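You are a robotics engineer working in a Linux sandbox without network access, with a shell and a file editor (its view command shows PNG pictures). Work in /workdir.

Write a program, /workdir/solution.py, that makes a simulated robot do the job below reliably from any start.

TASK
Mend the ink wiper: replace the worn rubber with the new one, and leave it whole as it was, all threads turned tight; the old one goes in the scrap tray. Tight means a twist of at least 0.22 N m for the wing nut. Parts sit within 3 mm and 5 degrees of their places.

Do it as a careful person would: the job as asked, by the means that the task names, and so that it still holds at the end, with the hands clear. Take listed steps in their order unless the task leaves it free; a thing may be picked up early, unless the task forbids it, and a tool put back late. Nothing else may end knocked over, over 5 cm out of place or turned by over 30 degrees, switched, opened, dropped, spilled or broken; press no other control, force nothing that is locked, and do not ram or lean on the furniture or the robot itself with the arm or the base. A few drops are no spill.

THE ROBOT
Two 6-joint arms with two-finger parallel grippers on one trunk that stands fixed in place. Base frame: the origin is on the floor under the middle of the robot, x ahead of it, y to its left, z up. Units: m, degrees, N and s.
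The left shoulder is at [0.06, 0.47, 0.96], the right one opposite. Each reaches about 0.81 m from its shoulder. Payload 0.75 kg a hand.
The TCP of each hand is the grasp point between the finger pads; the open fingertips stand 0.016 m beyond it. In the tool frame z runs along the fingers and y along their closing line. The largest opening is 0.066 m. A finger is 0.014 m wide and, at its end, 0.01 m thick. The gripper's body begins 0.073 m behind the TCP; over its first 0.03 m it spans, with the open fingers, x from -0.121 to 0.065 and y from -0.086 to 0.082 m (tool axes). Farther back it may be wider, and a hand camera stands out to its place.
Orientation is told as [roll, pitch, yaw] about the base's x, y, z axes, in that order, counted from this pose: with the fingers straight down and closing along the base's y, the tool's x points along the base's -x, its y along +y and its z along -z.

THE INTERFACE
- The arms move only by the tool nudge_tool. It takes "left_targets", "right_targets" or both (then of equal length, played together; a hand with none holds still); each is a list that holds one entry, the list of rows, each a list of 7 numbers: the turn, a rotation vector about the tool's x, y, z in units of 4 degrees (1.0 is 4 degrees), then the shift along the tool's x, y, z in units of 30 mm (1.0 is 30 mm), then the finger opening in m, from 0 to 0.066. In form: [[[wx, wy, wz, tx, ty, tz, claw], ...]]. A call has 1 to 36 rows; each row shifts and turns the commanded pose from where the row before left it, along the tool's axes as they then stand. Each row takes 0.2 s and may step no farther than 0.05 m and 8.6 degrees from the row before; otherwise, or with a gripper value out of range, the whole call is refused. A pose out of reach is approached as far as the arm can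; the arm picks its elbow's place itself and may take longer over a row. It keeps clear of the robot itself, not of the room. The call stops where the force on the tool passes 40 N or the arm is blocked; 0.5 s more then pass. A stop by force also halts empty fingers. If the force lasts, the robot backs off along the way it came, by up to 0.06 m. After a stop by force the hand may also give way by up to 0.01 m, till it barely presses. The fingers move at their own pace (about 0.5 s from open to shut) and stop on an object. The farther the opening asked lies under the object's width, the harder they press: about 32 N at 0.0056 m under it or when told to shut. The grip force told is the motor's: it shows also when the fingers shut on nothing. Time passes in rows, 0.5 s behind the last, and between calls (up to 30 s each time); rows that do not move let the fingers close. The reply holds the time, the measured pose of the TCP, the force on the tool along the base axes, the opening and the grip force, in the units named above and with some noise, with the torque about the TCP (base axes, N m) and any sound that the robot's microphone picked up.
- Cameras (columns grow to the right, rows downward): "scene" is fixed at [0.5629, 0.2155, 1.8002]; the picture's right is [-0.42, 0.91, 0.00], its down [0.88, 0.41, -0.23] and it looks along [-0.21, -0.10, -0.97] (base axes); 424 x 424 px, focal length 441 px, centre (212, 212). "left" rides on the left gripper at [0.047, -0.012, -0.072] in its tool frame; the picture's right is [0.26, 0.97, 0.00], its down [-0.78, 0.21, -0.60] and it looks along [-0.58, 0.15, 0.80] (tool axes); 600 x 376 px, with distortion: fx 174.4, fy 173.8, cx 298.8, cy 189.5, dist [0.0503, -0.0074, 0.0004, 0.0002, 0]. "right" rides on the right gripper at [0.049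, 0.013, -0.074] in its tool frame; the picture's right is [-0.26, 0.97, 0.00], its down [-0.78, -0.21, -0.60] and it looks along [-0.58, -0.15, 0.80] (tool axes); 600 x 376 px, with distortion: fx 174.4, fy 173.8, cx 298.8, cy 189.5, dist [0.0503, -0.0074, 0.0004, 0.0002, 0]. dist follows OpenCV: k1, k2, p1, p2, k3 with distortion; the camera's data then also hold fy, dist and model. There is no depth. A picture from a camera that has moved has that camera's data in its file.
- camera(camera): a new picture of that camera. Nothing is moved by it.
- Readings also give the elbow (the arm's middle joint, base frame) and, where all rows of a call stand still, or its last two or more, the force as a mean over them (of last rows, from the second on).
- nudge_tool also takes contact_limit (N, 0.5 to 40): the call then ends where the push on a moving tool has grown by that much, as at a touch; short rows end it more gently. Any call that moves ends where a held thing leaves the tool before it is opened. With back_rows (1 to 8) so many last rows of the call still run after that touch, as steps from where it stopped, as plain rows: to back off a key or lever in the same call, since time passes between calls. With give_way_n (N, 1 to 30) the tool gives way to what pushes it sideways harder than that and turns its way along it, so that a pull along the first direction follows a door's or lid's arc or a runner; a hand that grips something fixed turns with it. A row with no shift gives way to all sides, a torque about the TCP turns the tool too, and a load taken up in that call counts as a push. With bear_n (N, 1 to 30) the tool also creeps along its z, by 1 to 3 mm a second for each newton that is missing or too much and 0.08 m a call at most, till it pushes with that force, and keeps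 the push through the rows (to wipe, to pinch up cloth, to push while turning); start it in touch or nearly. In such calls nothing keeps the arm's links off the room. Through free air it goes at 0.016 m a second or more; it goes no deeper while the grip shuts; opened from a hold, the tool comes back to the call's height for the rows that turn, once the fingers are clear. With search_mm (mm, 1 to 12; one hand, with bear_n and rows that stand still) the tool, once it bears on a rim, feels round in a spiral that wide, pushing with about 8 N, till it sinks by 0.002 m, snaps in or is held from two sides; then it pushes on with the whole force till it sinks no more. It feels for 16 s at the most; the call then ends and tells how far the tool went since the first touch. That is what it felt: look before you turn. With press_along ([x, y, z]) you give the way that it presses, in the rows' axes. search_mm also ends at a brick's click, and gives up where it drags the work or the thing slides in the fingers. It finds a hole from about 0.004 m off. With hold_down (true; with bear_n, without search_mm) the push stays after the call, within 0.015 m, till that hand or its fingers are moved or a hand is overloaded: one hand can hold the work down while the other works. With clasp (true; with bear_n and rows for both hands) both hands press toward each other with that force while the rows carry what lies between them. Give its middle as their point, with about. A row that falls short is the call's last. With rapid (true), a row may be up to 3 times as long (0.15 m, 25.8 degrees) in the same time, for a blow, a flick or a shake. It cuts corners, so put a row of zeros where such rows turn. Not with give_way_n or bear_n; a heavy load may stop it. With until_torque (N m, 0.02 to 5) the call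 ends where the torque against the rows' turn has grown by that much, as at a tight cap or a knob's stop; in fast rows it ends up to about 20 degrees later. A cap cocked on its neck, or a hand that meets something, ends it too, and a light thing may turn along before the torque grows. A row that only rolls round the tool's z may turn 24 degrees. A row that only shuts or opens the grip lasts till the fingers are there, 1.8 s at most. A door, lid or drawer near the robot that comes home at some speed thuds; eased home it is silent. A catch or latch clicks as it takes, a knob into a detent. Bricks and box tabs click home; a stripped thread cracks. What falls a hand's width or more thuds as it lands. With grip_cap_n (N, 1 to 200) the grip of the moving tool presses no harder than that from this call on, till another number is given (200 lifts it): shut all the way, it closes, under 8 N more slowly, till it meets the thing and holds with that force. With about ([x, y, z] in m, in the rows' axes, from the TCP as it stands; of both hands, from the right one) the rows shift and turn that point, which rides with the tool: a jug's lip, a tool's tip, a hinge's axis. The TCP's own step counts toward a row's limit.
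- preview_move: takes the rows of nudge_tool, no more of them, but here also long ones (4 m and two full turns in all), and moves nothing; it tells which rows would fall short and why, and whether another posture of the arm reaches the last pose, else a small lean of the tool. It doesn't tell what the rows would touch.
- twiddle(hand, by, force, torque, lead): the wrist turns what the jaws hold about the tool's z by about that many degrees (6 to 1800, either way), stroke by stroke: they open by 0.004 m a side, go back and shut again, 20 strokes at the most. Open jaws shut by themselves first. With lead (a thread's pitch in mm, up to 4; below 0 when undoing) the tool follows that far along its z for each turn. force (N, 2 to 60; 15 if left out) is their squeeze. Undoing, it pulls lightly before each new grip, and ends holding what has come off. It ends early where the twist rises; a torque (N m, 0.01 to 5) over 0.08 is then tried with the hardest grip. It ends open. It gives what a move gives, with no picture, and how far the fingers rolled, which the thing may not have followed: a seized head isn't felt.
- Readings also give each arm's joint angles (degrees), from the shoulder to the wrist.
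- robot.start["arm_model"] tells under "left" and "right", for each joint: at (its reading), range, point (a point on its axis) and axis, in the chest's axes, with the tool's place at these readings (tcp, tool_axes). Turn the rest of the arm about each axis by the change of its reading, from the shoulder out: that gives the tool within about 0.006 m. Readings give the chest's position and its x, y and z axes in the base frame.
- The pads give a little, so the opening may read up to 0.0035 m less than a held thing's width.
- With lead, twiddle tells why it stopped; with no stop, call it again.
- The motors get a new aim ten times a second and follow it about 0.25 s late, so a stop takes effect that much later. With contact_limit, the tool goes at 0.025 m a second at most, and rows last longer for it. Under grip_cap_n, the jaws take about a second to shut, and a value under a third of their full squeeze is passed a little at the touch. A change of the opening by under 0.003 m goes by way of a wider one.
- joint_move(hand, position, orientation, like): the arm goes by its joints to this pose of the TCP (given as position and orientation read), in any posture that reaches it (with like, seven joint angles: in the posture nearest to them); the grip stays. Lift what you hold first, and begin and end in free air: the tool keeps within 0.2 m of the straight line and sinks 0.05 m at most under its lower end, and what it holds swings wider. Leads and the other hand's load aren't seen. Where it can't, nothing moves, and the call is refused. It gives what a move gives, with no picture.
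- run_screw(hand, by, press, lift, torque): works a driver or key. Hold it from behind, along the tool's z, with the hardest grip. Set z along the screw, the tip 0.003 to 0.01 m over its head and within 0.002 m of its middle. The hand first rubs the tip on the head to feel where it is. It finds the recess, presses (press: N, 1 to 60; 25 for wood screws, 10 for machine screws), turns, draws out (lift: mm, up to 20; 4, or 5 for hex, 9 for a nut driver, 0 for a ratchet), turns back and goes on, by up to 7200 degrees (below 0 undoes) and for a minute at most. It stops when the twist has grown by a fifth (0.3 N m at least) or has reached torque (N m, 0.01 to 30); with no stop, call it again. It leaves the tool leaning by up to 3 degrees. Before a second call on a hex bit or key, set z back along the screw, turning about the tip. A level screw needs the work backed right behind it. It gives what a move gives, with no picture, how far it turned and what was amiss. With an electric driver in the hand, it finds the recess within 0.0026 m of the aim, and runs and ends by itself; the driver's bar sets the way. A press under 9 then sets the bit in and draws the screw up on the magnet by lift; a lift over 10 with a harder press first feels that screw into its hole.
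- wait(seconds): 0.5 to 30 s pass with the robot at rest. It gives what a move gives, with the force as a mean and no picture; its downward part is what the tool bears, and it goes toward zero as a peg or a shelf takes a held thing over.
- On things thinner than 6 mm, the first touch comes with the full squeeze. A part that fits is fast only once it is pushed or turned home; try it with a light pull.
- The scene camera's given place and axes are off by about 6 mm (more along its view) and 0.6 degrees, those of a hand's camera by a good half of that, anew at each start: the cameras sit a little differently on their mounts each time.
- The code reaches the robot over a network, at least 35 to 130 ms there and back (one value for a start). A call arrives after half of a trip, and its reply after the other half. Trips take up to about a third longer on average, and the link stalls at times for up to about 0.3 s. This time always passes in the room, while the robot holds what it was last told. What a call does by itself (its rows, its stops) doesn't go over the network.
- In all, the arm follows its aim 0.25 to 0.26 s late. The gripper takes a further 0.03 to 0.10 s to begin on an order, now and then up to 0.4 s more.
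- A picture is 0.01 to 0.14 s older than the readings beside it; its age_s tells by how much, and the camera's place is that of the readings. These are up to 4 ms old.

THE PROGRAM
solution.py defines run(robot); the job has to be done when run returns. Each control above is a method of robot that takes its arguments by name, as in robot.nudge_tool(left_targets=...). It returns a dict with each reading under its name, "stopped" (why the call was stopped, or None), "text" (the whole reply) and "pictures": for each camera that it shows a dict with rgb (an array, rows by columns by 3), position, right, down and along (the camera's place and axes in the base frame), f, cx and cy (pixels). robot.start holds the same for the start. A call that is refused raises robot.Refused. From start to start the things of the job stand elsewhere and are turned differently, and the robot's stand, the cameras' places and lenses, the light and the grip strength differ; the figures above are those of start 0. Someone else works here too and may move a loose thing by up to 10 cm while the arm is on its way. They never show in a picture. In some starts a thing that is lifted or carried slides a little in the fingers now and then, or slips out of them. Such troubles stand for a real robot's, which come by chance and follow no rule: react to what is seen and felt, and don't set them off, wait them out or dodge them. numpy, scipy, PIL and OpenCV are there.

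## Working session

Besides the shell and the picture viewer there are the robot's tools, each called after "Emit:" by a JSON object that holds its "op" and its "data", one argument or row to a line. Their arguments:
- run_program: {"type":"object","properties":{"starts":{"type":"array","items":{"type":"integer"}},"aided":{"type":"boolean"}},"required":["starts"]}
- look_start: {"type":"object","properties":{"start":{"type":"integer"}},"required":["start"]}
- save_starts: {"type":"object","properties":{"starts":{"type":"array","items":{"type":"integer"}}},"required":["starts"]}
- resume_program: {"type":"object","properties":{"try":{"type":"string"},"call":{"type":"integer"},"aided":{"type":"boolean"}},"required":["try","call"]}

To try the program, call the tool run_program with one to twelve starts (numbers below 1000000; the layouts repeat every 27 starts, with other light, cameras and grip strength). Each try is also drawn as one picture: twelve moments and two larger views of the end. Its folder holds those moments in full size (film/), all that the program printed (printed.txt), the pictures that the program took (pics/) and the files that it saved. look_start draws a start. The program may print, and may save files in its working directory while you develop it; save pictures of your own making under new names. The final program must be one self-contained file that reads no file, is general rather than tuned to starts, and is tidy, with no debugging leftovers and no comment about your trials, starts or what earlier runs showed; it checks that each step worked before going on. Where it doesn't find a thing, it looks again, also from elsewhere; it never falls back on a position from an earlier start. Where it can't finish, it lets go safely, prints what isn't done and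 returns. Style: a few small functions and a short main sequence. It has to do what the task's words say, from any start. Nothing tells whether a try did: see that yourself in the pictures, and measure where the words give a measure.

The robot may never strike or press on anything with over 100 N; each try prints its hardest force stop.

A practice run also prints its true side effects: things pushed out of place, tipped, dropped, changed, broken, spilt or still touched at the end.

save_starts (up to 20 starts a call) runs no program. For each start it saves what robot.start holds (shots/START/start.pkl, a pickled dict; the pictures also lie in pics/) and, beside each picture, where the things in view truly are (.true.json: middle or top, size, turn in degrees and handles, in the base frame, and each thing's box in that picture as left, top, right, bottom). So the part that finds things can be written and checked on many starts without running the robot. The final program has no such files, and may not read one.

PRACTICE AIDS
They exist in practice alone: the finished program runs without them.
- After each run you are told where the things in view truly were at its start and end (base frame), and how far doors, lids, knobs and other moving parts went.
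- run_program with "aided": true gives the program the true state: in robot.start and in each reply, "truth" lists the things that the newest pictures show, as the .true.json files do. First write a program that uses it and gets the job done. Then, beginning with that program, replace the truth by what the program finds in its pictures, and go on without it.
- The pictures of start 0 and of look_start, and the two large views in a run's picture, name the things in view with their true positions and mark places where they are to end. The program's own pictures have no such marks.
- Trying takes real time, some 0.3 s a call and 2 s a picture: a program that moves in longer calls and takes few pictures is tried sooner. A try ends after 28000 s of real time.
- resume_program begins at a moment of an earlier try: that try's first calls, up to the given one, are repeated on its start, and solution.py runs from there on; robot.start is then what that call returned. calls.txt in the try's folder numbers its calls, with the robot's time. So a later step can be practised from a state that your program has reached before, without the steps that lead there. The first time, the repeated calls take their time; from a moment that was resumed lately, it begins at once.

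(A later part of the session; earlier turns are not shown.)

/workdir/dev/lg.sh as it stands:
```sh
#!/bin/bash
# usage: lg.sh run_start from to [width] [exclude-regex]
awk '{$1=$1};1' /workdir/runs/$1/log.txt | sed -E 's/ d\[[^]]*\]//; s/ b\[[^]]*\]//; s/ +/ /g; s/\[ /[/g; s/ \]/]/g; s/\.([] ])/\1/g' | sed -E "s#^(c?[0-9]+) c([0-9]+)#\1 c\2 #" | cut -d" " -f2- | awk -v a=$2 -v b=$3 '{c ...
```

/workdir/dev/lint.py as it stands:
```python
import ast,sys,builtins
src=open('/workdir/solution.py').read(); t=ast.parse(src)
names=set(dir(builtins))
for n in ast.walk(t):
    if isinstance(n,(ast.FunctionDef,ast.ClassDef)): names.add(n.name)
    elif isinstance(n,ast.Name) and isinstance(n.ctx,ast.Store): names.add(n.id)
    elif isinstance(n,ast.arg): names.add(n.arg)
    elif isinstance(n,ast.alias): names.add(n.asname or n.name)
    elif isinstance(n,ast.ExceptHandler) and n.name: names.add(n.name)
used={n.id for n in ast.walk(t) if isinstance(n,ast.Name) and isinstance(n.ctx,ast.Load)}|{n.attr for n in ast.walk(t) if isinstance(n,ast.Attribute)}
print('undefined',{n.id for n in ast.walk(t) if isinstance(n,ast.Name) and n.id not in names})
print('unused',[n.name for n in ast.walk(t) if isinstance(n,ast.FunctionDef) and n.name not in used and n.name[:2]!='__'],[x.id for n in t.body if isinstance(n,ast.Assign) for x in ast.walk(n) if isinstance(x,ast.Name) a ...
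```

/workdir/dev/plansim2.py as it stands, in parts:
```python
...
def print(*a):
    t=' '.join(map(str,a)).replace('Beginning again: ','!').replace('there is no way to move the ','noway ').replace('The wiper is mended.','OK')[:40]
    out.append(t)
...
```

```bash
cd /workdir/dev; grep -n "TROUBLE\|=====" /workdir/runs/036_start329/log.txt | sed -E 's/ +/ /g' | cut -c1-80| head -24; c=$(grep "TROUBLE" /workdir/runs/036_start329/log.txt | head -1 | sed -E 's/^ *[0-9]+ c([0-9]+).*/\1/'); ./lg.sh 036_start329 $((c-40)) $((c+190)) 175 "free_hands|creep" | head -70
```

```text
1: 0 c0 ===== true_up wiper
12: 39 c27 ===== put_by new rubber
17: 44 c30 ===== put_by wing nut0
100: 316 c278 ===== put_by wing nut1
161: 531 c457 ===== put_by clamp bar
182: 591 c514 ===== remove worn rubber
209: 671 c576 ===== fit new rubber
241: 748 c653 ===== fit clamp bar
277: 838 c747 ===== fasten wing nut0
289: 867 c760 TROUBLE the wing nut was not found
296: 903 c773 TROUBLE the wing nut was not found
303: 944 c786 TROUBLE the wing nut was not found
310: 986 c799 TROUBLE the wing nut was not found
317:1025 c812 TROUBLE the wing nut was not found
324:1066 c825 TROUBLE the wing nut was not found
331:1108 c838 TROUBLE the wing nut was not found
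338:1146 c851 TROUBLE the wing nut was not found
345:1184 c864 TROUBLE the wing nut was not found
506:1664 c1271 ===== fasten wing nut1
601:1974 c1541 ===== throw_out worn rubber
645:2132 c1674 ===== put_back wiper
c720  locate wiper [-0.1 0.1 -0.1 -0 -0.1 0] s0.97 n89 k2
c720  regard [0.2 0 -0 -0 -0.9 -0] s0.76 n102 k4 rel [0.4 0.9 37.9 0.6 -0.4 0] true [2.3 1 43 0]t2
c737  release lead -0.34 T 0.05 F [-7.1, 3.7, 8.7] w 0.025
c745  examine clamp bar
c747  locate clamp bar [-0.6 2.3 1.5 -0.3 0.5 0.2] s0.99 n164 k1 [562.2 243.6 768.8 -118.7] clamp[565 247 772]y-119.0t0
c747  locate wiper [-1.8 2.2 0.9 0.7 -0.1 0.1] s0.93 n262 k2
c747  relate -> True [0.1 0.9 18 0.1 0.4 0.1] true [0.1 0.9 22 0]t0
c747  ===== fasten wing nut0
c747  survey
c750  examine wing nut0
c752  locate wing nut0 [0.8 -1.9 0 0 0 -0] s0.79 n193 k1 [510.9 390.2 758 2.8] wing[511 391 767]y2.0t0 wing[436 405 767]y134.0t0
c752  relate -> False [-103.5 -115.1 8 0 0 121.7] true [-99.7 -116.1 17 121]t0 [-75.6 -188.5 17 -107]t0
c752  leg left g0.0 [588.2 292.1 782.5 37.6] True
c752  take left wing nut0 g0.0
c754  locate wing nut0 [69.2 -95 15 0 0 29.4] s0.67 n201 k4 [584.7 298.7 773 32.2] wing[520 454 767]y-1.0t0 wing[436 405 767]y134.0t0
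c754  examine wing nut0
c756  locate wing nut0 [0 0 0 0 0 0] s0.00 n0 k10 [584.7 298.7 773 32.2] wing[520 454 767]y-1.0t0 wing[436 405 767]y134.0t0
c758  locate wing nut0 [0 0 0 0 0 0] s0.00 n0 k10 [584.7 298.7 773 32.2] wing[520 454 767]y-1.0t0 wing[436 405 767]y134.0t0
c760  locate wing nut0 [130.5 48.4 -23 0 0 27.4] s0.09 n110 k10 [669.4 409.2 750 59.6] wing[520 454 767]y-1.0t0 wing[436 405 767]y134.0t0
c760  TROUBLE the wing nut was not found
c764  survey
c767  examine wing nut0
c769  locate wing nut0 [24.3 165.4 -15 0 0 57.1] s0.25 n185 k15 [517.1 451.6 758 89.3] wing[520 454 767]y-1.0t0 wing[436 405 767]y134.0t0
c771  locate wing nut0 [0 0 0 0 0 0] s0.00 n0 k15 [584.7 298.7 773 32.2] wing[520 454 767]y-1.0t0 wing[436 405 767]y134.0t0
c773  locate wing nut0 [130.4 48.5 -23 0 0 29.2] s0.10 n118 k15 [669.2 409.2 750 61.4] wing[520 454 767]y-1.0t0 wing[436 405 767]y134.0t0
c773  TROUBLE the wing nut was not found
c777  survey
c780  examine wing nut0
c782  locate wing nut0 [23.9 165.1 -15 0 0 58.2] s0.24 n179 k15 [516.9 451.1 758 90.4] wing[520 454 767]y-1.0t0 wing[436 405 767]y134.0t0
c784  locate wing nut0 [18.8 168 -15 0 0 -58.4] s0.25 n41 k15 [511.1 450.8 758 -26.2] wing[520 454 767]y-1.0t0 wing[436 405 767]y134.0t0
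c786  locate wing nut0 [130.2 48.7 -23 0 0 30.6] s0.12 n156 k15 [669 409.3 750 62.8] wing[520 454 767]y-1.0t0 wing[436 405 767]y134.0t0
c786  TROUBLE the wing nut was not found
c790  survey
c793  examine wing nut0
c795  locate wing nut0 [23.8 165.4 -15 0 0 57.1] s0.25 n180 k15 [516.7 451.3 758 89.3] wing[520 454 767]y-1.0t0 wing[436 405 767]y134.0t0
c797  locate wing nut0 [0 0 0 0 0 0] s0.00 n0 k15 [584.7 298.7 773 32.2] wing[520 454 767]y-1.0t0 wing[436 405 767]y134.0t0
c799  locate wing nut0 [130.7 48.3 -23 0 0 29.2] s0.08 n104 k15 [669.5 409.2 750 61.4] wing[520 454 767]y-1.0t0 wing[436 405 767]y134.0t0
c799  TROUBLE the wing nut was not found
c803  survey
c806  examine wing nut0
c808  locate wing nut0 [22.3 166.2 -15 0 0 120.1] s0.30 n335 k15 [515 451.2 758 152.3] wing[520 454 767]y-1.0t0 wing[436 405 767]y134.0t0
c810  locate wing nut0 [0 0 0 0 0 0] s0.00 n0 k15 [584.7 298.7 773 32.2] wing[520 454 767]y-1.0t0 wing[436 405 767]y134.0t0
c812  locate wing nut0 [130.7 48.3 -23 0 0 27.2] s0.11 n130 k15 [669.6 409.2 750 59.4] wing[520 454 767]y-1.0t0 wing[436 405 767]y134.0t0
c812  TROUBLE the wing nut was not found
c816  survey
c819  examine wing nut0
c821  locate wing nut0 [22.5 166.1 -15 0 0 120.1] s0.34 n381 k15 [515.2 451.1 758 152.3] wing[520 454 767]y-1.0t0 wing[436 405 767]y134.0t0
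c823  locate wing nut0 [0 0 0 0 0 0] s0.00 n0 k15 [584.7 298.7 773 32.2] wing[520 454 767]y-1.0t0 wing[436 405 767]y134.0t0
c825  locate wing nut0 [131 47.8 -23 0 0 24.6] s0.08 n99 k15 [670.1 409 750 56.8] wing[520 454 767]y-1.0t0 wing[436 405 767]y134.0t0
c825  TROUBLE the wing nut was not found
c829  survey
c832  examine wing nut0
c834  locate wing nut0 [24 165.2 -15 0 0 57.1] s0.24 n173 k15 [517 451.2 758 89.3] wing[520 454 767]y-1.0t0 wing[436 405 767]y134.0t0
c836  locate wing nut0 [0 0 0 0 0 0] s0.00 n0 k15 [584.7 298.7 773 32.2] wing[520 454 767]y-1.0t0 wing[436 405 767]y134.0t0
c838  locate wing nut0 [129.9 49.2 -23 0 0 32.9] s0.13 n169 k15 [668.4 409.5 750 65.1] wing[520 454 767]y-1.0t0 wing[436 405 767]y134.0t0
c838  TROUBLE the wing nut was not found
c842  survey
c845  examine wing nut0
c847  locate wing nut0 [24.2 164.8 -15 0 0 55.9] s0.26 n193 k15 [517.4 451.1 758 88.1] wing[520 454 767]y-1.0t0 wing[436 405 767]y134.0t0
c849  locate wing nut0 [13.7 -68.5 -23 0 0 28.5] s0.12 n53 k15 [632.8 248 750 60.8] wing[520 454 767]y-1.0t0 wing[436 405 767]y134.0t0
c851  locate wing nut0 [130 48.8 -23 0 0 28.3] s0.12 n141 k15 [668.7 409.2 750 60.5] wing[520 454 767]y-1.0t0 wing[436 405 767]y134.0t0
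c851  TROUBLE the wing nut was not found
c855  survey
c858  examine wing nut0
c860  locate wing nut0 [22.7 166 -15 0 0 120.1] s0.32 n359 k15 [515.4 451.2 758 152.3] wing[520 454 767]y-1.0t0 wing[436 405 767]y134.0t0
c862  locate wing nut0 [18.7 169 -15 0 0 -62.9] s0.27 n43 k15 [510.5 451.6 758 -30.7] wing[520 454 767]y-1.0t0 wing[436 405 767]y134.0t0
c864  locate wing nut0 [130 48.8 -23 0 0 30.6] s0.12 n155 k15 [668.7 409.3 750 62.8] wing[520 454 767]y-1.0t0 wing[436 405 767]y134.0t0
c864  TROUBLE the wing nut was not found
c868  survey
c871  wiper_leg left g3.4 [96.9 -72.2 0 0 0 -16]
```

```bash
cd /workdir/dev; WIDE=1 python show.py 036_start329 754 769; python - <<'P'
import cv2
a=cv2.imread('/workdir/dev/a.png'); print(a.shape); cv2.imwrite('/workdir/dev/a.png',cv2.resize(cv2.vconcat([a[:,:1200],a[:,1200:]]),None,fx=.9,fy=.9,interpolation=cv2.INTER_AREA))
P
```

```text
(600, 2400, 3)
```

View /workdir/dev/a.png

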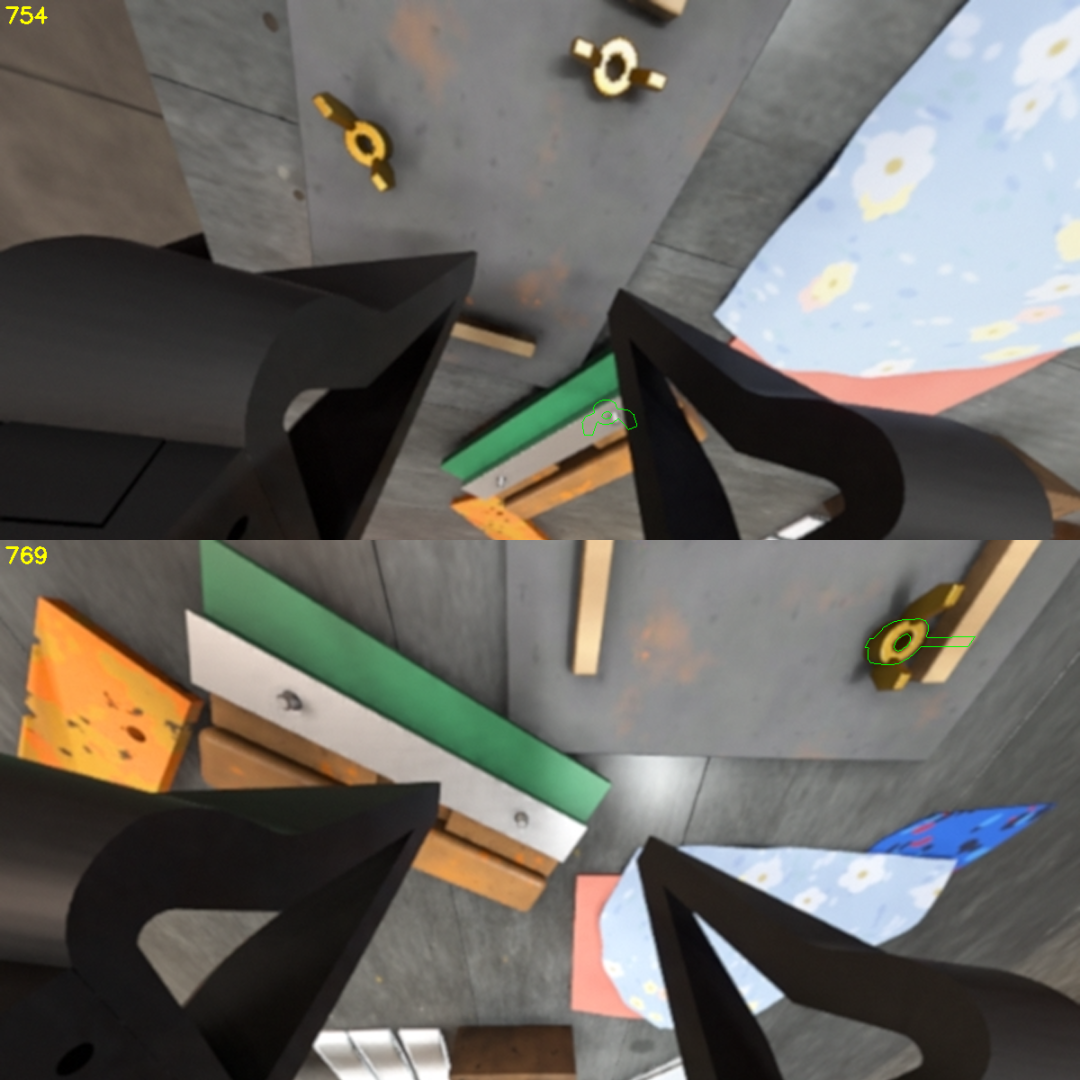

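```bash
cd /workdir/dev; grep -n "TROUBLE\|=====" /workdir/runs/036_start315/log.txt | sed -E 's/ +/ /g' | cut -c1-80| sed -n 5,16p; c=$(grep "TROUBLE" /workdir/runs/036_start315/log.txt | head -1 | sed -E 's/^ *[0-9]+ c([0-9]+).*/\1/'); ./lg.sh 036_start315 $((c-150)) $((c+560)) 175 | grep -E "regard|leg|TROUBLE|closed" | sed -E 's/regard \[[^]]*\]//' | cut -c1-110 | head -70
```

```text
164: 528 c447 ===== remove worn rubber
188: 599 c521 ===== fit new rubber
256: 759 c702 TROUBLE the new rubber does not go over the studs
317: 918 c899 TROUBLE the new rubber does not go over the studs
368:1042 c1015 TROUBLE the new rubber does not go over the studs
402:1102 c1084 TROUBLE the new rubber does not go over the studs
442:1229 c1208 ===== fit clamp bar
459:1268 c1242 TROUBLE the right arm was stopped: stopped in row 1 (right hand):
493:1359 c1321 ===== fasten wing nut0
611:1716 c1645 ===== fasten wing nut1
702:2092 c1972 ===== throw_out worn rubber
710:2101 c1979 ===== put_back wiper
c552   s0.99 n149 k4 rel [-226.5 28.3 31.5 2.4 -7.1 -13.6] true [-235.5 31.2 30 -16]t4
c552  leg left g0.4 [302 -80.2 760 -102.6] True
c556   s0.98 n150 k4 rel [-0.5 -48.8 53.8 -0.5 0.1 -0.8] true [-0.8 -48.5 57 -1]t0
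c558   s0.98 n150 k4 rel [2.2 -45.1 54.6 -0.5 0.1 0.3] true [1.5 -46 57 0]t1
c560   s1.00 n144 k4 rel [-3.8 0 48.8 0.4 0.2 -0.3] true [-1.2 0.3 50 -1]t1
c569   s1.00 n134 k4 rel [0.4 -0.6 35.9 0.3 -1.1 -0.1] true [2.8 0.1 38 0]t2
c576   s1.00 n133 k4 rel [1 -0.1 35.8 0.3 -1.2 0.1] true [2.8 0.1 38 0]t2
c583   s1.00 n133 k4 rel [1.3 0.5 35.4 0 -0.8 -0.2] true [3.5 1.3 38 0]t1
c591   s1.00 n133 k4 rel [-2.8 -0.1 35.4 -1.5 0.5 -0.2] true [-0.4 0.5 38 0]t1
c624   s1.00 n139 k4 rel [-1.5 2.4 39.5 0.3 0.1 0] true [0.4 1.7 42 0]t1
c634   s1.00 n132 k4 rel [-1 -1.6 35 -1 0.7 0.2] true [2 -1 38 0]t1
c645   s1.00 n134 k4 rel [2.4 -0.4 36.4 -0.3 -0.2 -0.1] true [2.8 0.1 39 0]t1
c653   s1.00 n133 k4 rel [1.3 -1.9 34.7 -1.2 0.1 -0.6] true [2.4 -2 38 -1]t0
c686   s1.00 n133 k4 rel [-0.3 0.9 37.3 -0.4 0.3 -0.3] true [1.6 0.9 40 0]t1
c695   s1.00 n135 k4 rel [2 -1.9 35.6 -1.8 0.8 -0] true [4.1 -1.6 38 0]t1
c702  TROUBLE the new rubber does not go over the studs
c714  leg left g0.4 [300.9 -82.5 760 -101.7] True
c717   s1.00 n153 k4 rel [6.2 -45.2 58 -0.8 -0.8 0.6] true [5.1 -46.5 60 0]t1
c719   s0.99 n151 k4 rel [-0.5 -45.3 52.5 0.4 0 -0.1] true [-1.2 -45.8 54 0]t2
c721   s1.00 n143 k4 rel [-5.5 -0.1 51.4 0.5 -0.2 -0.3] true [-1.7 0.1 53 0]t1
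c727   s1.00 n139 k4 rel [-0.2 -0.6 44 -0.1 -0.2 0.5] true [2.4 -1 45 1]t1
c737   s1.00 n133 k4 rel [-0.4 -0.4 35.9 -0.4 -0.6 -0.4] true [3.4 0.2 38 0]t1
c742   s1.00 n134 k4 rel [0.6 1.1 35.7 -0.4 -0.6 0.3] true [3.9 1.4 38 1]t1
c748   s1.00 n133 k4 rel [0.9 -0.2 35.5 -0.8 -0.5 0] true [4.1 0.4 38 1]t1
c787   s1.00 n133 k4 rel [0.2 3.1 37.9 -0.6 0.1 0.1] true [1.6 1.9 41 -1]t1
c825   s1.00 n136 k4 rel [0.4 3 37.4 -0.6 0.3 0.5] true [-0.2 1.5 41 1]t1
c838   s1.00 n137 k4 rel [-0.6 -2.8 36.6 -1.3 -0.2 -0.2] true [0.4 -2.4 39 -1]t0
c847   s1.00 n134 k4 rel [1.1 2.9 38.6 -0.9 -0.4 -0.1] true [1 1.7 42 0]t0
c856   s1.00 n136 k4 rel [3.7 -1.8 36.7 -1 -0.7 -0.2] true [4.8 -1.6 39 0]t1
c865   s1.00 n138 k4 rel [0.9 -1.3 35.4 -2.1 0.1 0.2] true [3.4 0.2 38 0]t1
c899  TROUBLE the new rubber does not go over the studs
c909  leg left g0.4 [468.8 -5 750 -30] False
c934  leg left g1.1 [294.4 -78.7 760 -102] True
c960  closed w49.4 [-13.6 -11.9 17.4]
c968   s0.95 n145 k4 rel [-115 158.9 4.8 -0.7 1.1 73.5] true [-98.9 161.3 17 70]t1
c968  leg left g1.1 [294.4 -78.7 760 -102] True
c972   s1.00 n153 k4 rel [2.4 -46.2 54 -0.7 1.8 -1.3] true [1.9 -46 56 -2]t2
c974   s0.99 n151 k4 rel [0.4 -47 54 -0.7 0.3 0.2] true [-0 -47.3 55 -1]t1
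c976   s0.99 n152 k4 rel [-6.5 -0.4 50 0.7 -0.3 -0.2] true [-0.2 0.5 50 -1]t2
c979   s1.00 n148 k4 rel [-0.4 -1.5 44 0.3 -0 0.2] true [6.7 0.9 44 0]t1
c1000   s1.00 n144 k4 rel [-4.1 -1.2 39.4 0.5 1.8 0.1] true [5.5 1.7 39 0]t2
c1015  TROUBLE the new rubber does not go over the studs
c1028  leg left g1.1 [297.2 -88 760 -101] True
c1031   s0.98 n143 k4 rel [14.2 -39.2 53.6 -0.1 0.3 1.4] true [13.6 -39.5 56 1]t1
c1035   s0.98 n147 k4 rel [-0.9 -47.6 57.3 -1 -0.1 -0.3] true [-1 -46.7 58 0]t1
c1037   s0.99 n152 k4 rel [-5.2 -1.5 48.7 0.6 -0.1 0.3] true [0.2 0.5 49 0]t2
c1057   s1.00 n141 k4 rel [-1.2 -1 39.1 0.2 2.3 -0.2] true [6.1 1.8 39 0]t3
c1076   s0.99 n146 k4 rel [-2.9 -1.3 38.3 -0.4 0.1 -0.1] true [9.8 2.6 38 1]t1
c1084  TROUBLE the new rubber does not go over the studs
c1095  leg left g1.1 [483.8 -65 750 -30] False
c1127  leg right g0.0 [296.5 -89 760 -101.1] True
c1157  closed w49.2 [7.7 -11 15.4]
c1163   s1.00 n158 k4 rel [-47.2 169.3 9.8 0 -0.3 68.1] true [-25.8 185 15 70]t0
c1163  leg right g0.0 [296.5 -89 760 -101.1] True
c1167   s0.96 n153 k4 rel [19.8 -18.4 51.9 0.4 -1 1.8] true [20 -17.7 55 2]t1
c1171   s0.95 n153 k4 rel [-7.2 -22 54.5 -0.2 0.4 -0.4] true [-6.4 -21.3 57 0]t0
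c1173   s0.99 n157 k4 rel [-2.2 1.4 47.6 0.3 0.4 -0.4] true [-1.2 2.3 51 0]t1
c1181   s0.94 n151 k4 rel [-0.8 0.6 35.1 -0.2 -0 0] true [0 1.5 38 0]t0
c1213  leg right g0.0 [285.8 -63 768 -103.1] True
c1235  closed w25.2 [6.8 -1.1 15.5]
c1241   s1.00 n61 k4 rel [70.7 201.8 2.5 1.2 1.8 -121.6] true [75.7 201.4 4 -122]t0
c1241  leg right g0.0 [285.8 -63 768 -103.1] True
c1242  TROUBLE the right arm was stopped: stopped in row 1 (right hand): the held thing left the tool; the com
c1255  leg right g0.0 [285.8 -63 768 -103.1] True
```

```bash
cd /workdir/dev; ls; wc -l p*.py; cat final.sh mkdev.sh
```

```text
a.png
a1.png
a_035_start275.png
a_035_start279.png
an1.py
an10.py
an11.py
an12.py
an13.py
an14.py
an15.py
an16.py
an17.py
an18.py
an19.py
an2.py
an20.py
an21.py
an22.py
an23.py
an24.py
an25.py
an26.py
an27.py
an28.py
an29.py
an3.py
an30.py
an31.py
an32.py
an33.py
an34.py
an35.py
an36.py
an37.py
an38.py
an39.py
an4.py
an40.py
an41.py
an42.py
an43.py
an44.py
an45.py
an46.py
an47.py
an48.py
an49.py
an5.py
an50.py
an51.py
an52.py
an53.py
an54.py
an55.py
an56.py
an57.py
an58.py
an59.py
an6.py
an60.py
an61.py
an62.py
an63.py
an64.py
an65.py
an66.py
an67.py
an68.py
an69.py
an7.py
an70.py
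an71.py
an72.py
an73.py
an74.py
an75.py
an8.py
an80.py
an81.py
an82.py
an9.py
an90.py
an91.py
an92.py
b.png
ch.sh
crop.py
dbg.py
e1.py
e10.py
e11.py
e12.py
e13.py
e14.py
e15.py
e16.py
e17.py
e2.py
e28.py
e3.py
e30.py
e31.py
e32.py
e33.py
e4.py
e5.py
e6.py
e7.py
e8.py
e9.py
e_common.py
f0.png
f2.png
f3.png
f5.png
final.sh
fing.pkl
fing.py
fits.pkl
fits0.pkl
ims.pkl
init.pkl
kin.py
lay.pkl
level.pkl
lg.sh
lib0.py
lint.py
m0.png
m1.png
m2.png
mk.sh
mkdev.sh
mkinit.py
mont.py
mounts.pkl
nutdata.pkl
nuts.pkl
o1.txt
o2.txt
old
p1_base.py
p2_vision.py
p2b_fingers.py
p2c_nut.py
p3_arm.py
p4_bench.py
p5_plan.py
p6_job.py
p7_nuts.py
p8_main.py
plansim.py
plansim2.py
s1.txt
s2.txt
scenes.pkl
scn.py
show.py
show2.py
sim0.png
sim1.png
sim2.png
sim3.png
simfail_1_0.png
simfail_1_17.png
simfail_1_2.png
simfail_1_54.png
simfail_2_2.png
simfail_2_23.png
simhook.py
strips.pkl
sub.py
vis0.py
w10.pkl
w10b.pkl
z_cfg.py
z_chaos.py
z_log.py
z_stop.py
    92 p1_base.py
   287 p2_vision.py
    57 p2b_fingers.py
    87 p2c_nut.py
   300 p3_arm.py
   249 p4_bench.py
   214 p5_plan.py
   254 p6_job.py
   153 p7_nuts.py
   154 p8_main.py
    60 plansim.py
    73 plansim2.py
  1980 total
#!/bin/bash
cd /workdir/dev; python - <<'P'
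names='p1_base p2_vision p2b_fingers p2c_nut p3_arm p4_bench p5_plan p6_job p7_nuts p8_main'.split()
open('../solution.py','w').write('\n\n\n'.join(open(n+'.py').read().strip('\n') for n in names)+'\n')
P
python -m py_compile ../solution.py; python lint.py; wc -l ../solution.py; awk 'length>125' ../solution.py | wc -l
#!/bin/bash
# usage: mkdev.sh [resume state file or -] [detail 0/1] [extra files]
cd /workdir/dev; r=${1:--}; [ "$r" = - ] && echo "RESUME=None" > z_cfg.py || echo "RESUME='/workdir/runs/$r'" > z_cfg.py; echo "DETAIL=${2:-0}" >> z_cfg.py
./mk.sh p1_base.py p2_vision.py p2b_fingers.py p2c_nut.py p3_arm.py p4_bench.py p5_plan.py p6_job.py p7_nuts.py p8_main.py z_cfg.py z_log.py "${@:3}"; python lint.py
```

```bash
cd /workdir/dev; cat p1_base.py p3_arm.py
```

```text
"""Mend the ink wiper: nuts off, bar off, worn rubber to the tray, new rubber on, bar on, nuts tight."""
from collections import namedtuple
from itertools import product

import cv2
import numpy as np
from scipy.ndimage import map_coordinates
from scipy.spatial.transform import Rotation

# ---------------------------------------------------------------- frames


def frame(rot=np.eye(3), at=(0, 0, 0)):
    T = np.eye(4)
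    T[:3, :3], T[:3, 3] = rot, at
    return T


def shift(x=0, y=0, z=0):
    return frame(at=(x, y, z))


def turn(axes, degrees):
    return frame(Rotation.from_euler(axes, degrees, degrees=True).as_matrix())


def twist(v):
    return frame(Rotation.from_rotvec(v[3:]).as_matrix(), v[:3])


def rotvec(T):
    return Rotation.from_matrix(T[:3, :3]).as_rotvec()


def inv(T):
    return frame(T[:3, :3].T, -T[:3, :3].T @ T[:3, 3])


def apply(T, points):
    return np.asarray(points) @ T[:3, :3].T + T[:3, 3]


def unit(v):
    return v / np.maximum(np.linalg.norm(v, axis=-1, keepdims=True), 1e-12)


def heading(T):
    return np.degrees(np.arctan2(T[1, 0], T[0, 0]))


def gap(A, B):
    return np.linalg.norm(A[:3, 3] - B[:3, 3])


def angle(A, B):
    return np.degrees(np.linalg.norm(rotvec(inv(A) @ B)))


def slant(A, B):
    """The angle between the z axes of two poses."""
    return np.degrees(np.arccos(np.clip(A[:3, 2] @ B[:3, 2], -1, 1)))


def near(A, B, distance, degrees):
    return gap(A, B) < distance and angle(A, B) < degrees


def wrap(degrees):
    return (degrees + 180) % 360 - 180


def flat(T, height):
    """The level pose at this height that lies under or over a pose."""
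    return shift(*T[:2, 3], height) @ turn('z', heading(T))


def blend(A, B, part):
    return frame(A[:3, :3] @ Rotation.from_rotvec(part * rotvec(inv(A) @ B)).as_matrix(),
                 A[:3, 3] + part * (B[:3, 3] - A[:3, 3]))


DOWN = frame(np.diag([-1.0, 1.0, -1.0]))


class Trouble(Exception):
    """A step could not be done."""


class NoWay(Trouble):
    """There is no room or reach for a move."""


# ---------------------------------------------------------------- the arms

OPEN = .066
JOINTS = [0, 1, 3, 4, 5, 6]
NIMBLE = [0, 4, 5]  # the joints with little play: base, wrist pitch and roll
PLAY = np.radians([.1, .7, .3, .1, .2, .15])  # how far a command must lead each joint before it moves
STIFFNESS = np.array([43, 265, 227, 10, 37, 10])  # N m per radian
HANG = np.array([0, 10.5, 5.5, 0, 0, 0])  # each joint hangs under its command as if the tool bore so many N
WRIST, TIP = .2, .016  # from the wrist to the TCP, and on to the fingertips
SPAN, REACH = .606, .59  # from the shoulder to the wrist: stretched out, and as far as is used
ROLL = 166
KEEP_OUT = ((.09, .255), (WRIST, .232))  # for the hand's body and the wrist: how far behind the TCP, and the least x
FRICTION, TOUCH = 3, 7.5  # N: what the joints' friction reads as, and the reading that means a touch
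CRUISE = BENCH + .085


class Arm:
    """One arm with its camera: kinematics, latest readings, and moves that take up the play of the joints."""

    def __init__(self, robot, side):
        self.robot, self.side = robot, side
        model = robot.start['arm_model'][side]
        chest = frame(np.transpose(robot.start['chest axes']), robot.start['chest position'])
        self.tool = chest @ frame(Rotation.from_matrix(np.transpose(model['tool_axes'])).as_matrix(), model['tcp'])
        axes = unit(np.array(model['axis'])[JOINTS] @ chest[:3, :3].T)
        self.signs = np.where([1, 0, 0, 0, 0, 1], np.sign(axes[:, 2]), 1)  # base and roll count anticlockwise
        self.axes, self.zero = axes * self.signs[:, None], np.radians(model['at'])[JOINTS] * self.signs
        self.points = apply(chest, np.array(model['point'])[JOINTS])
        self.axes[5], self.points[5] = -self.tool[:3, 2], self.tool[:3, 3]  # so that its rows are pure rolls
        self.shoulder = self.points[1]
        self.skew, self.offset = np.eye(3), np.zeros(3)  # from the pose as read to the true one
        self.bias = np.zeros(6)  # how much more each joint has lately been found to hang
        self.opening, self.adrift = OPEN, True
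        self.held, self.hold = None, None  # what the fingers hold, and its pose in the tool frame
        self.snags = []  # poses at which the present step has gone wrong
        self.note(robot.start)
        self.command = self.q + self.sag(self.q)
        self.mount = inv(self.pose) @ View(robot.start['pictures'][side]).pose

    def forward(self, q):
        """The tool's pose as read at these joint angles, and its Jacobian."""
        T, lines = np.eye(4), []
        for point, axis, change in zip(self.points, self.axes, q - self.zero):
            lines.append((apply(T, point), T[:3, :3] @ axis))
            T = T @ shift(*point) @ twist(np.r_[0, 0, 0, axis * change]) @ shift(*-point)
        T = T @ self.tool
        points, axes = np.swapaxes(lines, 0, 1)
        return T, np.c_[np.cross(axes, T[:3, 3] - points), axes].T

    def solve(self, pose, q):
        """The joint angles for a true pose, found from q on."""
        read = frame(self.skew.T @ pose[:3, :3], pose[:3, 3] - self.offset)
        for _ in range(40):
            T, jacobian = self.forward(q)
            miss = np.r_[read[:3, 3] - T[:3, 3], rotvec(read @ inv(T))]
            if np.abs(miss).max() < 1e-5:
                return q
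            step = np.linalg.solve(jacobian.T @ jacobian + 1e-6 * np.eye(6), jacobian.T @ miss)
            q = q + step * min(1, .3 / np.abs(step).max())
        raise Trouble(f'the {self.side} arm cannot reach {pose[:3, 3].round(2)}')

    def wrist(self, poses):
        """From the shoulder to the wrist, for true poses of the tool."""
        return poses[..., :3, 3] - self.offset - WRIST * poses[..., :3, 2] @ self.skew - self.shoulder

    def forearm(self, poses):
        """The forearm's direction in the tool's axes, and the distance from the shoulder to the wrist."""
        wrist = self.wrist(poses)
        length = np.linalg.norm(wrist, axis=-1, keepdims=True)
        dip = np.arccos(np.minimum(length / SPAN, 1)) - np.arcsin(wrist[..., 2:] / length)
        way = np.concatenate([unit(wrist[..., :2]) * np.cos(dip), -np.sin(dip)], -1) @ self.skew.T
        return (way[..., None] * poses[..., :3, :3]).sum(-2), length[..., 0]

    def roll_for(self, poses):
        """About what the last joint reads at these poses; at 0 the camera is on the shoulder's side."""
        way = self.forearm(poses)[0]
        return np.degrees(np.arctan2(-way[..., 1], -way[..., 0]))

    def rolled(self, pose, roll):
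        return pose @ turn('z', self.roll_for(pose) - roll)

    def room(self, poses):
        """How much nearer to the robot's trunk the hand could come."""
        x, lean = poses[..., 0, 3] - self.offset[0], poses[..., :3, 2] @ self.skew[:, 0]
        return np.min([x - behind * lean - least for behind, least in KEEP_OUT], 0)

    def effort(self, poses):
        """0 at poses where the arm works with ease, more near its limits, and infinite where it should not go."""
        (way, length), roll, room = self.forearm(shift(z=.03) @ poses), np.abs(self.roll_for(poses)), self.room(poses)
        effort = np.interp(length, (.56, .581, REACH), (0, .85, 3))
        effort = effort + np.maximum(roll - 130, 0) / 60 + np.maximum(.03 - room, 0) * 40
        for snag in self.snags:
            distance = np.linalg.norm(poses[..., :2, 3] - snag[:2, 3], axis=-1)
            effort = effort + .3 * (distance < .05) + ((distance < .012) & (poses[..., :3, 0] @ snag[:3, 0] > .97))
        return np.where((length < REACH) & (way[..., 2] < .94) & (roll < ROLL) & (room > 0), effort, np.inf)

    def toward(self, pose, height):
        """The pose at this height over another, drawn in or out as far as the arm's reach asks."""
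        pose = shift(max(-self.room(pose), 0), 0, height - pose[2, 3]) @ pose
        wrist = self.wrist(pose)
        excess = np.linalg.norm(wrist[:2]) - np.sqrt((REACH + .006) ** 2 - wrist[2] ** 2)
        return shift(*-unit(wrist[:2]) * max(excess, 0)) @ pose

    @property
    def aside(self):
        return shift(.26, .52 * np.sign(self.shoulder[1]), 1.02) @ turn('z', 20 * np.sign(self.shoulder[1])) @ DOWN

    @property
    def stowed(self):
        return gap(self.pose, self.aside) < .05

    @property
    def pose(self):
        return frame(self.skew @ self.read[:3, :3], self.read[:3, 3] + self.offset)

    @property
    def load(self):
        return self.held.weight if self.held else 0

    @property
    def push(self):
        return self.reply[self.side + '_wrist_force'][2] + self.load

    @property
    def roll(self):
        return np.degrees(self.q[5])

    def anchor(self, seen, known):
        """Correct the readings so that a thing seen at one pose comes to lie at the other."""
        true = known @ inv(seen) @ self.pose
        self.skew, self.offset = true[:3, :3] @ self.read[:3, :3].T, true[:3, 3] - self.read[:3, 3]

    def level(self, seen):
        """Correct the readings' tilt and height by a thing that lies flat on the bench, and give its pose by them."""
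        tool, tilt = shift(*self.pose[:3, 3]), frame((flat(seen, 0) @ inv(seen))[:3, :3])
        known = flat(tool @ tilt @ inv(tool) @ seen, BENCH)
        self.anchor(seen, known)
        return known

    def sag(self, q, push=0):
        """How far the command must lead the joints to carry the arm and its load, and to push down with this force."""
        return self.forward(q)[1][2] * (HANG + self.load - push) / STIFFNESS + self.bias

    def note(self, reply):
        self.reply, side = reply, self.side
        self.read = shift(*reply[side + '_position']) @ turn('xyz', reply[side + '_orientation']) @ DOWN
        self.width = reply[side + '_width']
        self.q = self.solve(self.pose, np.radians(reply[side + '_joint angles'])[JOINTS] * self.signs)

    def split(self, start, end):
        """The commands from one to another, in as few steps as the rows allow."""
        A, B, change = self.forward(start)[0], self.forward(end)[0], np.degrees(np.abs(end - start))
        count = max(gap(A, B) / .048, max(angle(A, B), change[5]) / (8.2 if change[:5].any() else 23))
        return np.linspace(start, end, int(count) + 2)[1:]

    def send(self, commands, opening=None, **options):
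        """Play a chain of joint commands; tell whether a torque limit ended it."""
        self.opening = self.opening if opening is None else opening
        commands = np.array(commands)
        commands[:, 5] = np.clip(commands[:, 5], -3, 3)
        commands = np.vstack([self.split(a, b) for a, b in zip([self.command, *commands], commands)])
        aims = [self.forward(q)[0] for q in [self.command, *commands]]
        steps = [inv(a) @ b for a, b in zip(aims, aims[1:])]
        rows = [[*(np.degrees(rotvec(s)) / 4).tolist(), *(s[:3, 3] / .03).tolist(), float(self.opening)] for s in steps]
        before = self.q
        for first in range(0, len(rows), 36):
            self.note(self.robot.nudge_tool(**{self.side + '_targets': [rows[first:first + 36]]}, **options))
            self.command = commands[first:first + 36][-1]
            if stopped := self.reply['stopped']:
                self.command, self.adrift = self.q, True
                if 'until_torque' not in options:
                    raise Trouble(f'the {self.side} arm was stopped: {stopped}')
                return True
        if self.push < (FRICTION + TOUCH) / 2 and (not self.held.mounted if self.held else self.opening):
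            self.learn(before, commands)
        return False

    def learn(self, q, commands):
        """Compare where a free move from q should have left the joints with where it has."""
        for aim in commands - self.sag(self.q):
            q = np.clip(q, aim - PLAY, aim + PLAY)
        self.bias[1:3] = np.clip(self.bias + .3 * np.clip(q - self.q, -.017, .017), -.02, .02)[1:3]

    def stow(self):
        """Go aside, and there set the command outright: at the start and after a stop it is only roughly known."""
        if self.pose[2, 3] < CRUISE + .02:
            self.go(self.toward(self.pose, CRUISE + .04), pace=.02)
        self.go(self.aside, pace=.04)
        command = self.solve(self.aside, self.q)
        read = self.forward(command)[0]
        rpy = Rotation.from_matrix((read @ inv(DOWN))[:3, :3]).as_euler('xyz', degrees=True)
        self.note(self.robot.joint_move(hand=self.side, position=read[:3, 3].tolist(), orientation=rpy.tolist(),
                                        like=self.reply[self.side + '_joint angles']))
        self.command, self.adrift, self.bias = command, False, np.zeros(6)

    def go(self, target, opening=None, pace=.03):
        """Move in a straight line, rolling the wrist the way that its range allows."""
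        first = self.pose
        roll = self.roll + wrap(self.roll_for(first) - self.roll) - self.roll_for(target)
        last = target @ turn('z', -roll)
        count = int(max(gap(first, last) / pace, angle(first, last) / 6, (angle(first, last) + abs(roll)) / 7.5)) + 1
        q, lead, commands = self.q, np.clip(self.command - self.q - self.sag(self.q), -PLAY, PLAY), []
        for part in np.arange(1, count + 1) / count:
            before, q = q, self.solve(blend(first, last, part) @ turn('z', part * roll), q)
            q[5] = np.clip(q[5], -3, 3)
            lead = np.clip(lead + 4 * (q - before), -PLAY, PLAY)
            commands.append(q + lead + self.sag(q))
        self.send([(self.command + commands[0]) / 2, *commands, commands[-1]], opening)

    def travel(self, target, opening=None, height=CRUISE):
        """Go to a pose by way of a height that clears everything on the bench."""
        if gap(self.pose, shift(*target[:2, 3], self.pose[2, 3])) > .01 or angle(self.pose, target) > 10:
            if self.pose[2, 3] < height - .008:
                self.go(self.toward(self.pose, height), pace=.02)
            if target[2, 3] < height - .008:
                self.go(self.toward(target, height), opening)
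        self.go(target, opening)

    def aim(self, goal):
        """The tool's pose that puts what it holds at a level goal, leaning as it does now."""
        held = self.pose @ self.hold
        return goal @ inv(flat(held, held[2, 3])) @ self.pose

    def miss(self, target):
        """How far the tool is off a pose, in x, y and heading."""
        return np.r_[target[:2, 3] - self.pose[:2, 3], rotvec(target @ inv(self.pose))[2]]

    def steer(self, target, rise=0):
        """One small step: the stiff joints make the rise, and the nimble ones bring the tool over the target."""
        jacobian, sag = self.forward(self.q)[1], self.sag(self.q)
        step = np.linalg.solve(jacobian, [0, 0, rise, 0, 0, 0])
        step[NIMBLE] += np.linalg.solve(jacobian[np.ix_([0, 1, 5], NIMBLE)], self.miss(target))
        way = np.where(step < 0, -1, 1)
        lead = (self.command - self.q - sag) * way
        lead = np.where(np.isin(range(6), NIMBLE), np.clip(lead, -2 * PLAY, 2 * PLAY), lead if rise else 0)
        lead = np.maximum(lead, np.minimum(lead + 5 * np.abs(step), PLAY))
        self.send([self.q + step + lead * way + sag])

    def centre(self, target, within=.0004):
        for _ in range(4):
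            if (np.abs(self.miss(target)) < (within, within, 15 * within)).all():
                break
            self.steer(target)

    def creep(self, target, pace=.003):
        """Rise or sink to a pose in small steps; tell whether the tool came down on something before it."""
        way, lost = np.sign(target[2, 3] - self.pose[2, 3]), 0
        while (left := (target[2, 3] - self.pose[2, 3]) * way) > .0007:
            before, step = self.pose[2, 3], np.clip(left, .0015, pace)
            self.steer(target, step * way)
            lost = max(0, lost + step - 1.5 * (self.pose[2, 3] - before) * way)
            if way < 0 and self.push > (TOUCH if lost > .002 else TOUCH + FRICTION):
                return True
            if lost > (.02 if way > 0 else .035):
                raise Trouble(f'something holds the {self.side} hand back')
        return False

    def alight(self, target, within=.0004):
        """Get to a pose closely from just over it; tell whether the tool was held up well short of it."""
        for _ in range(3):
            if abs(target[2, 3] - self.pose[2, 3]) > .0015 and self.creep(target):
                return self.pose[2, 3] > target[2, 3] + .004
            self.centre(target, within)
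        return False

    def press(self, force):
        """Press down with this force from where the tool stands, or with none let it rest there."""
        self.send([self.q + self.sag(self.q, force and force + FRICTION)] * (2 if force else 1))

    def grip(self, opening):
        """Take all push off the tool, then shut or open the fingers."""
        self.held = None
        self.press(0)
        self.send([self.command], opening)

    def spin(self, roll, opening, pace=22, **options):
        """Set the fingers, then roll the last joint to this angle; tell whether a torque limit ended that."""
        rolls = np.linspace(self.command[5], np.radians(roll), int(abs(roll - self.roll) / (pace - 1)) + 2)
        return self.send([np.r_[self.command[:5], r] for r in rolls], opening, **options)

    def face(self, target, opening):
        """Roll the last joint till the tool is turned like this pose."""
        self.spin(self.roll + self.roll_for(target) - self.roll_for(self.pose), opening)

    def look(self):
        view = View(self.robot.camera(camera=self.side)['pictures'][self.side])
        view.pose = self.pose @ self.mount
        mask_fingers(view, self.pose, self.width)
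        return view

    def calibrate(self):
        """Find where the camera sits, by the fingers at three openings."""
        shots = []
        for opening in (.025, .045, OPEN):
            self.send([self.command] * 2, opening)
            shots.append((self.look(), self.width))
            shots[-1][0].clear[:] = 1
        mount, share = find_mount(shots, self.mount)
        if share > .6:
            self.mount = mount
```

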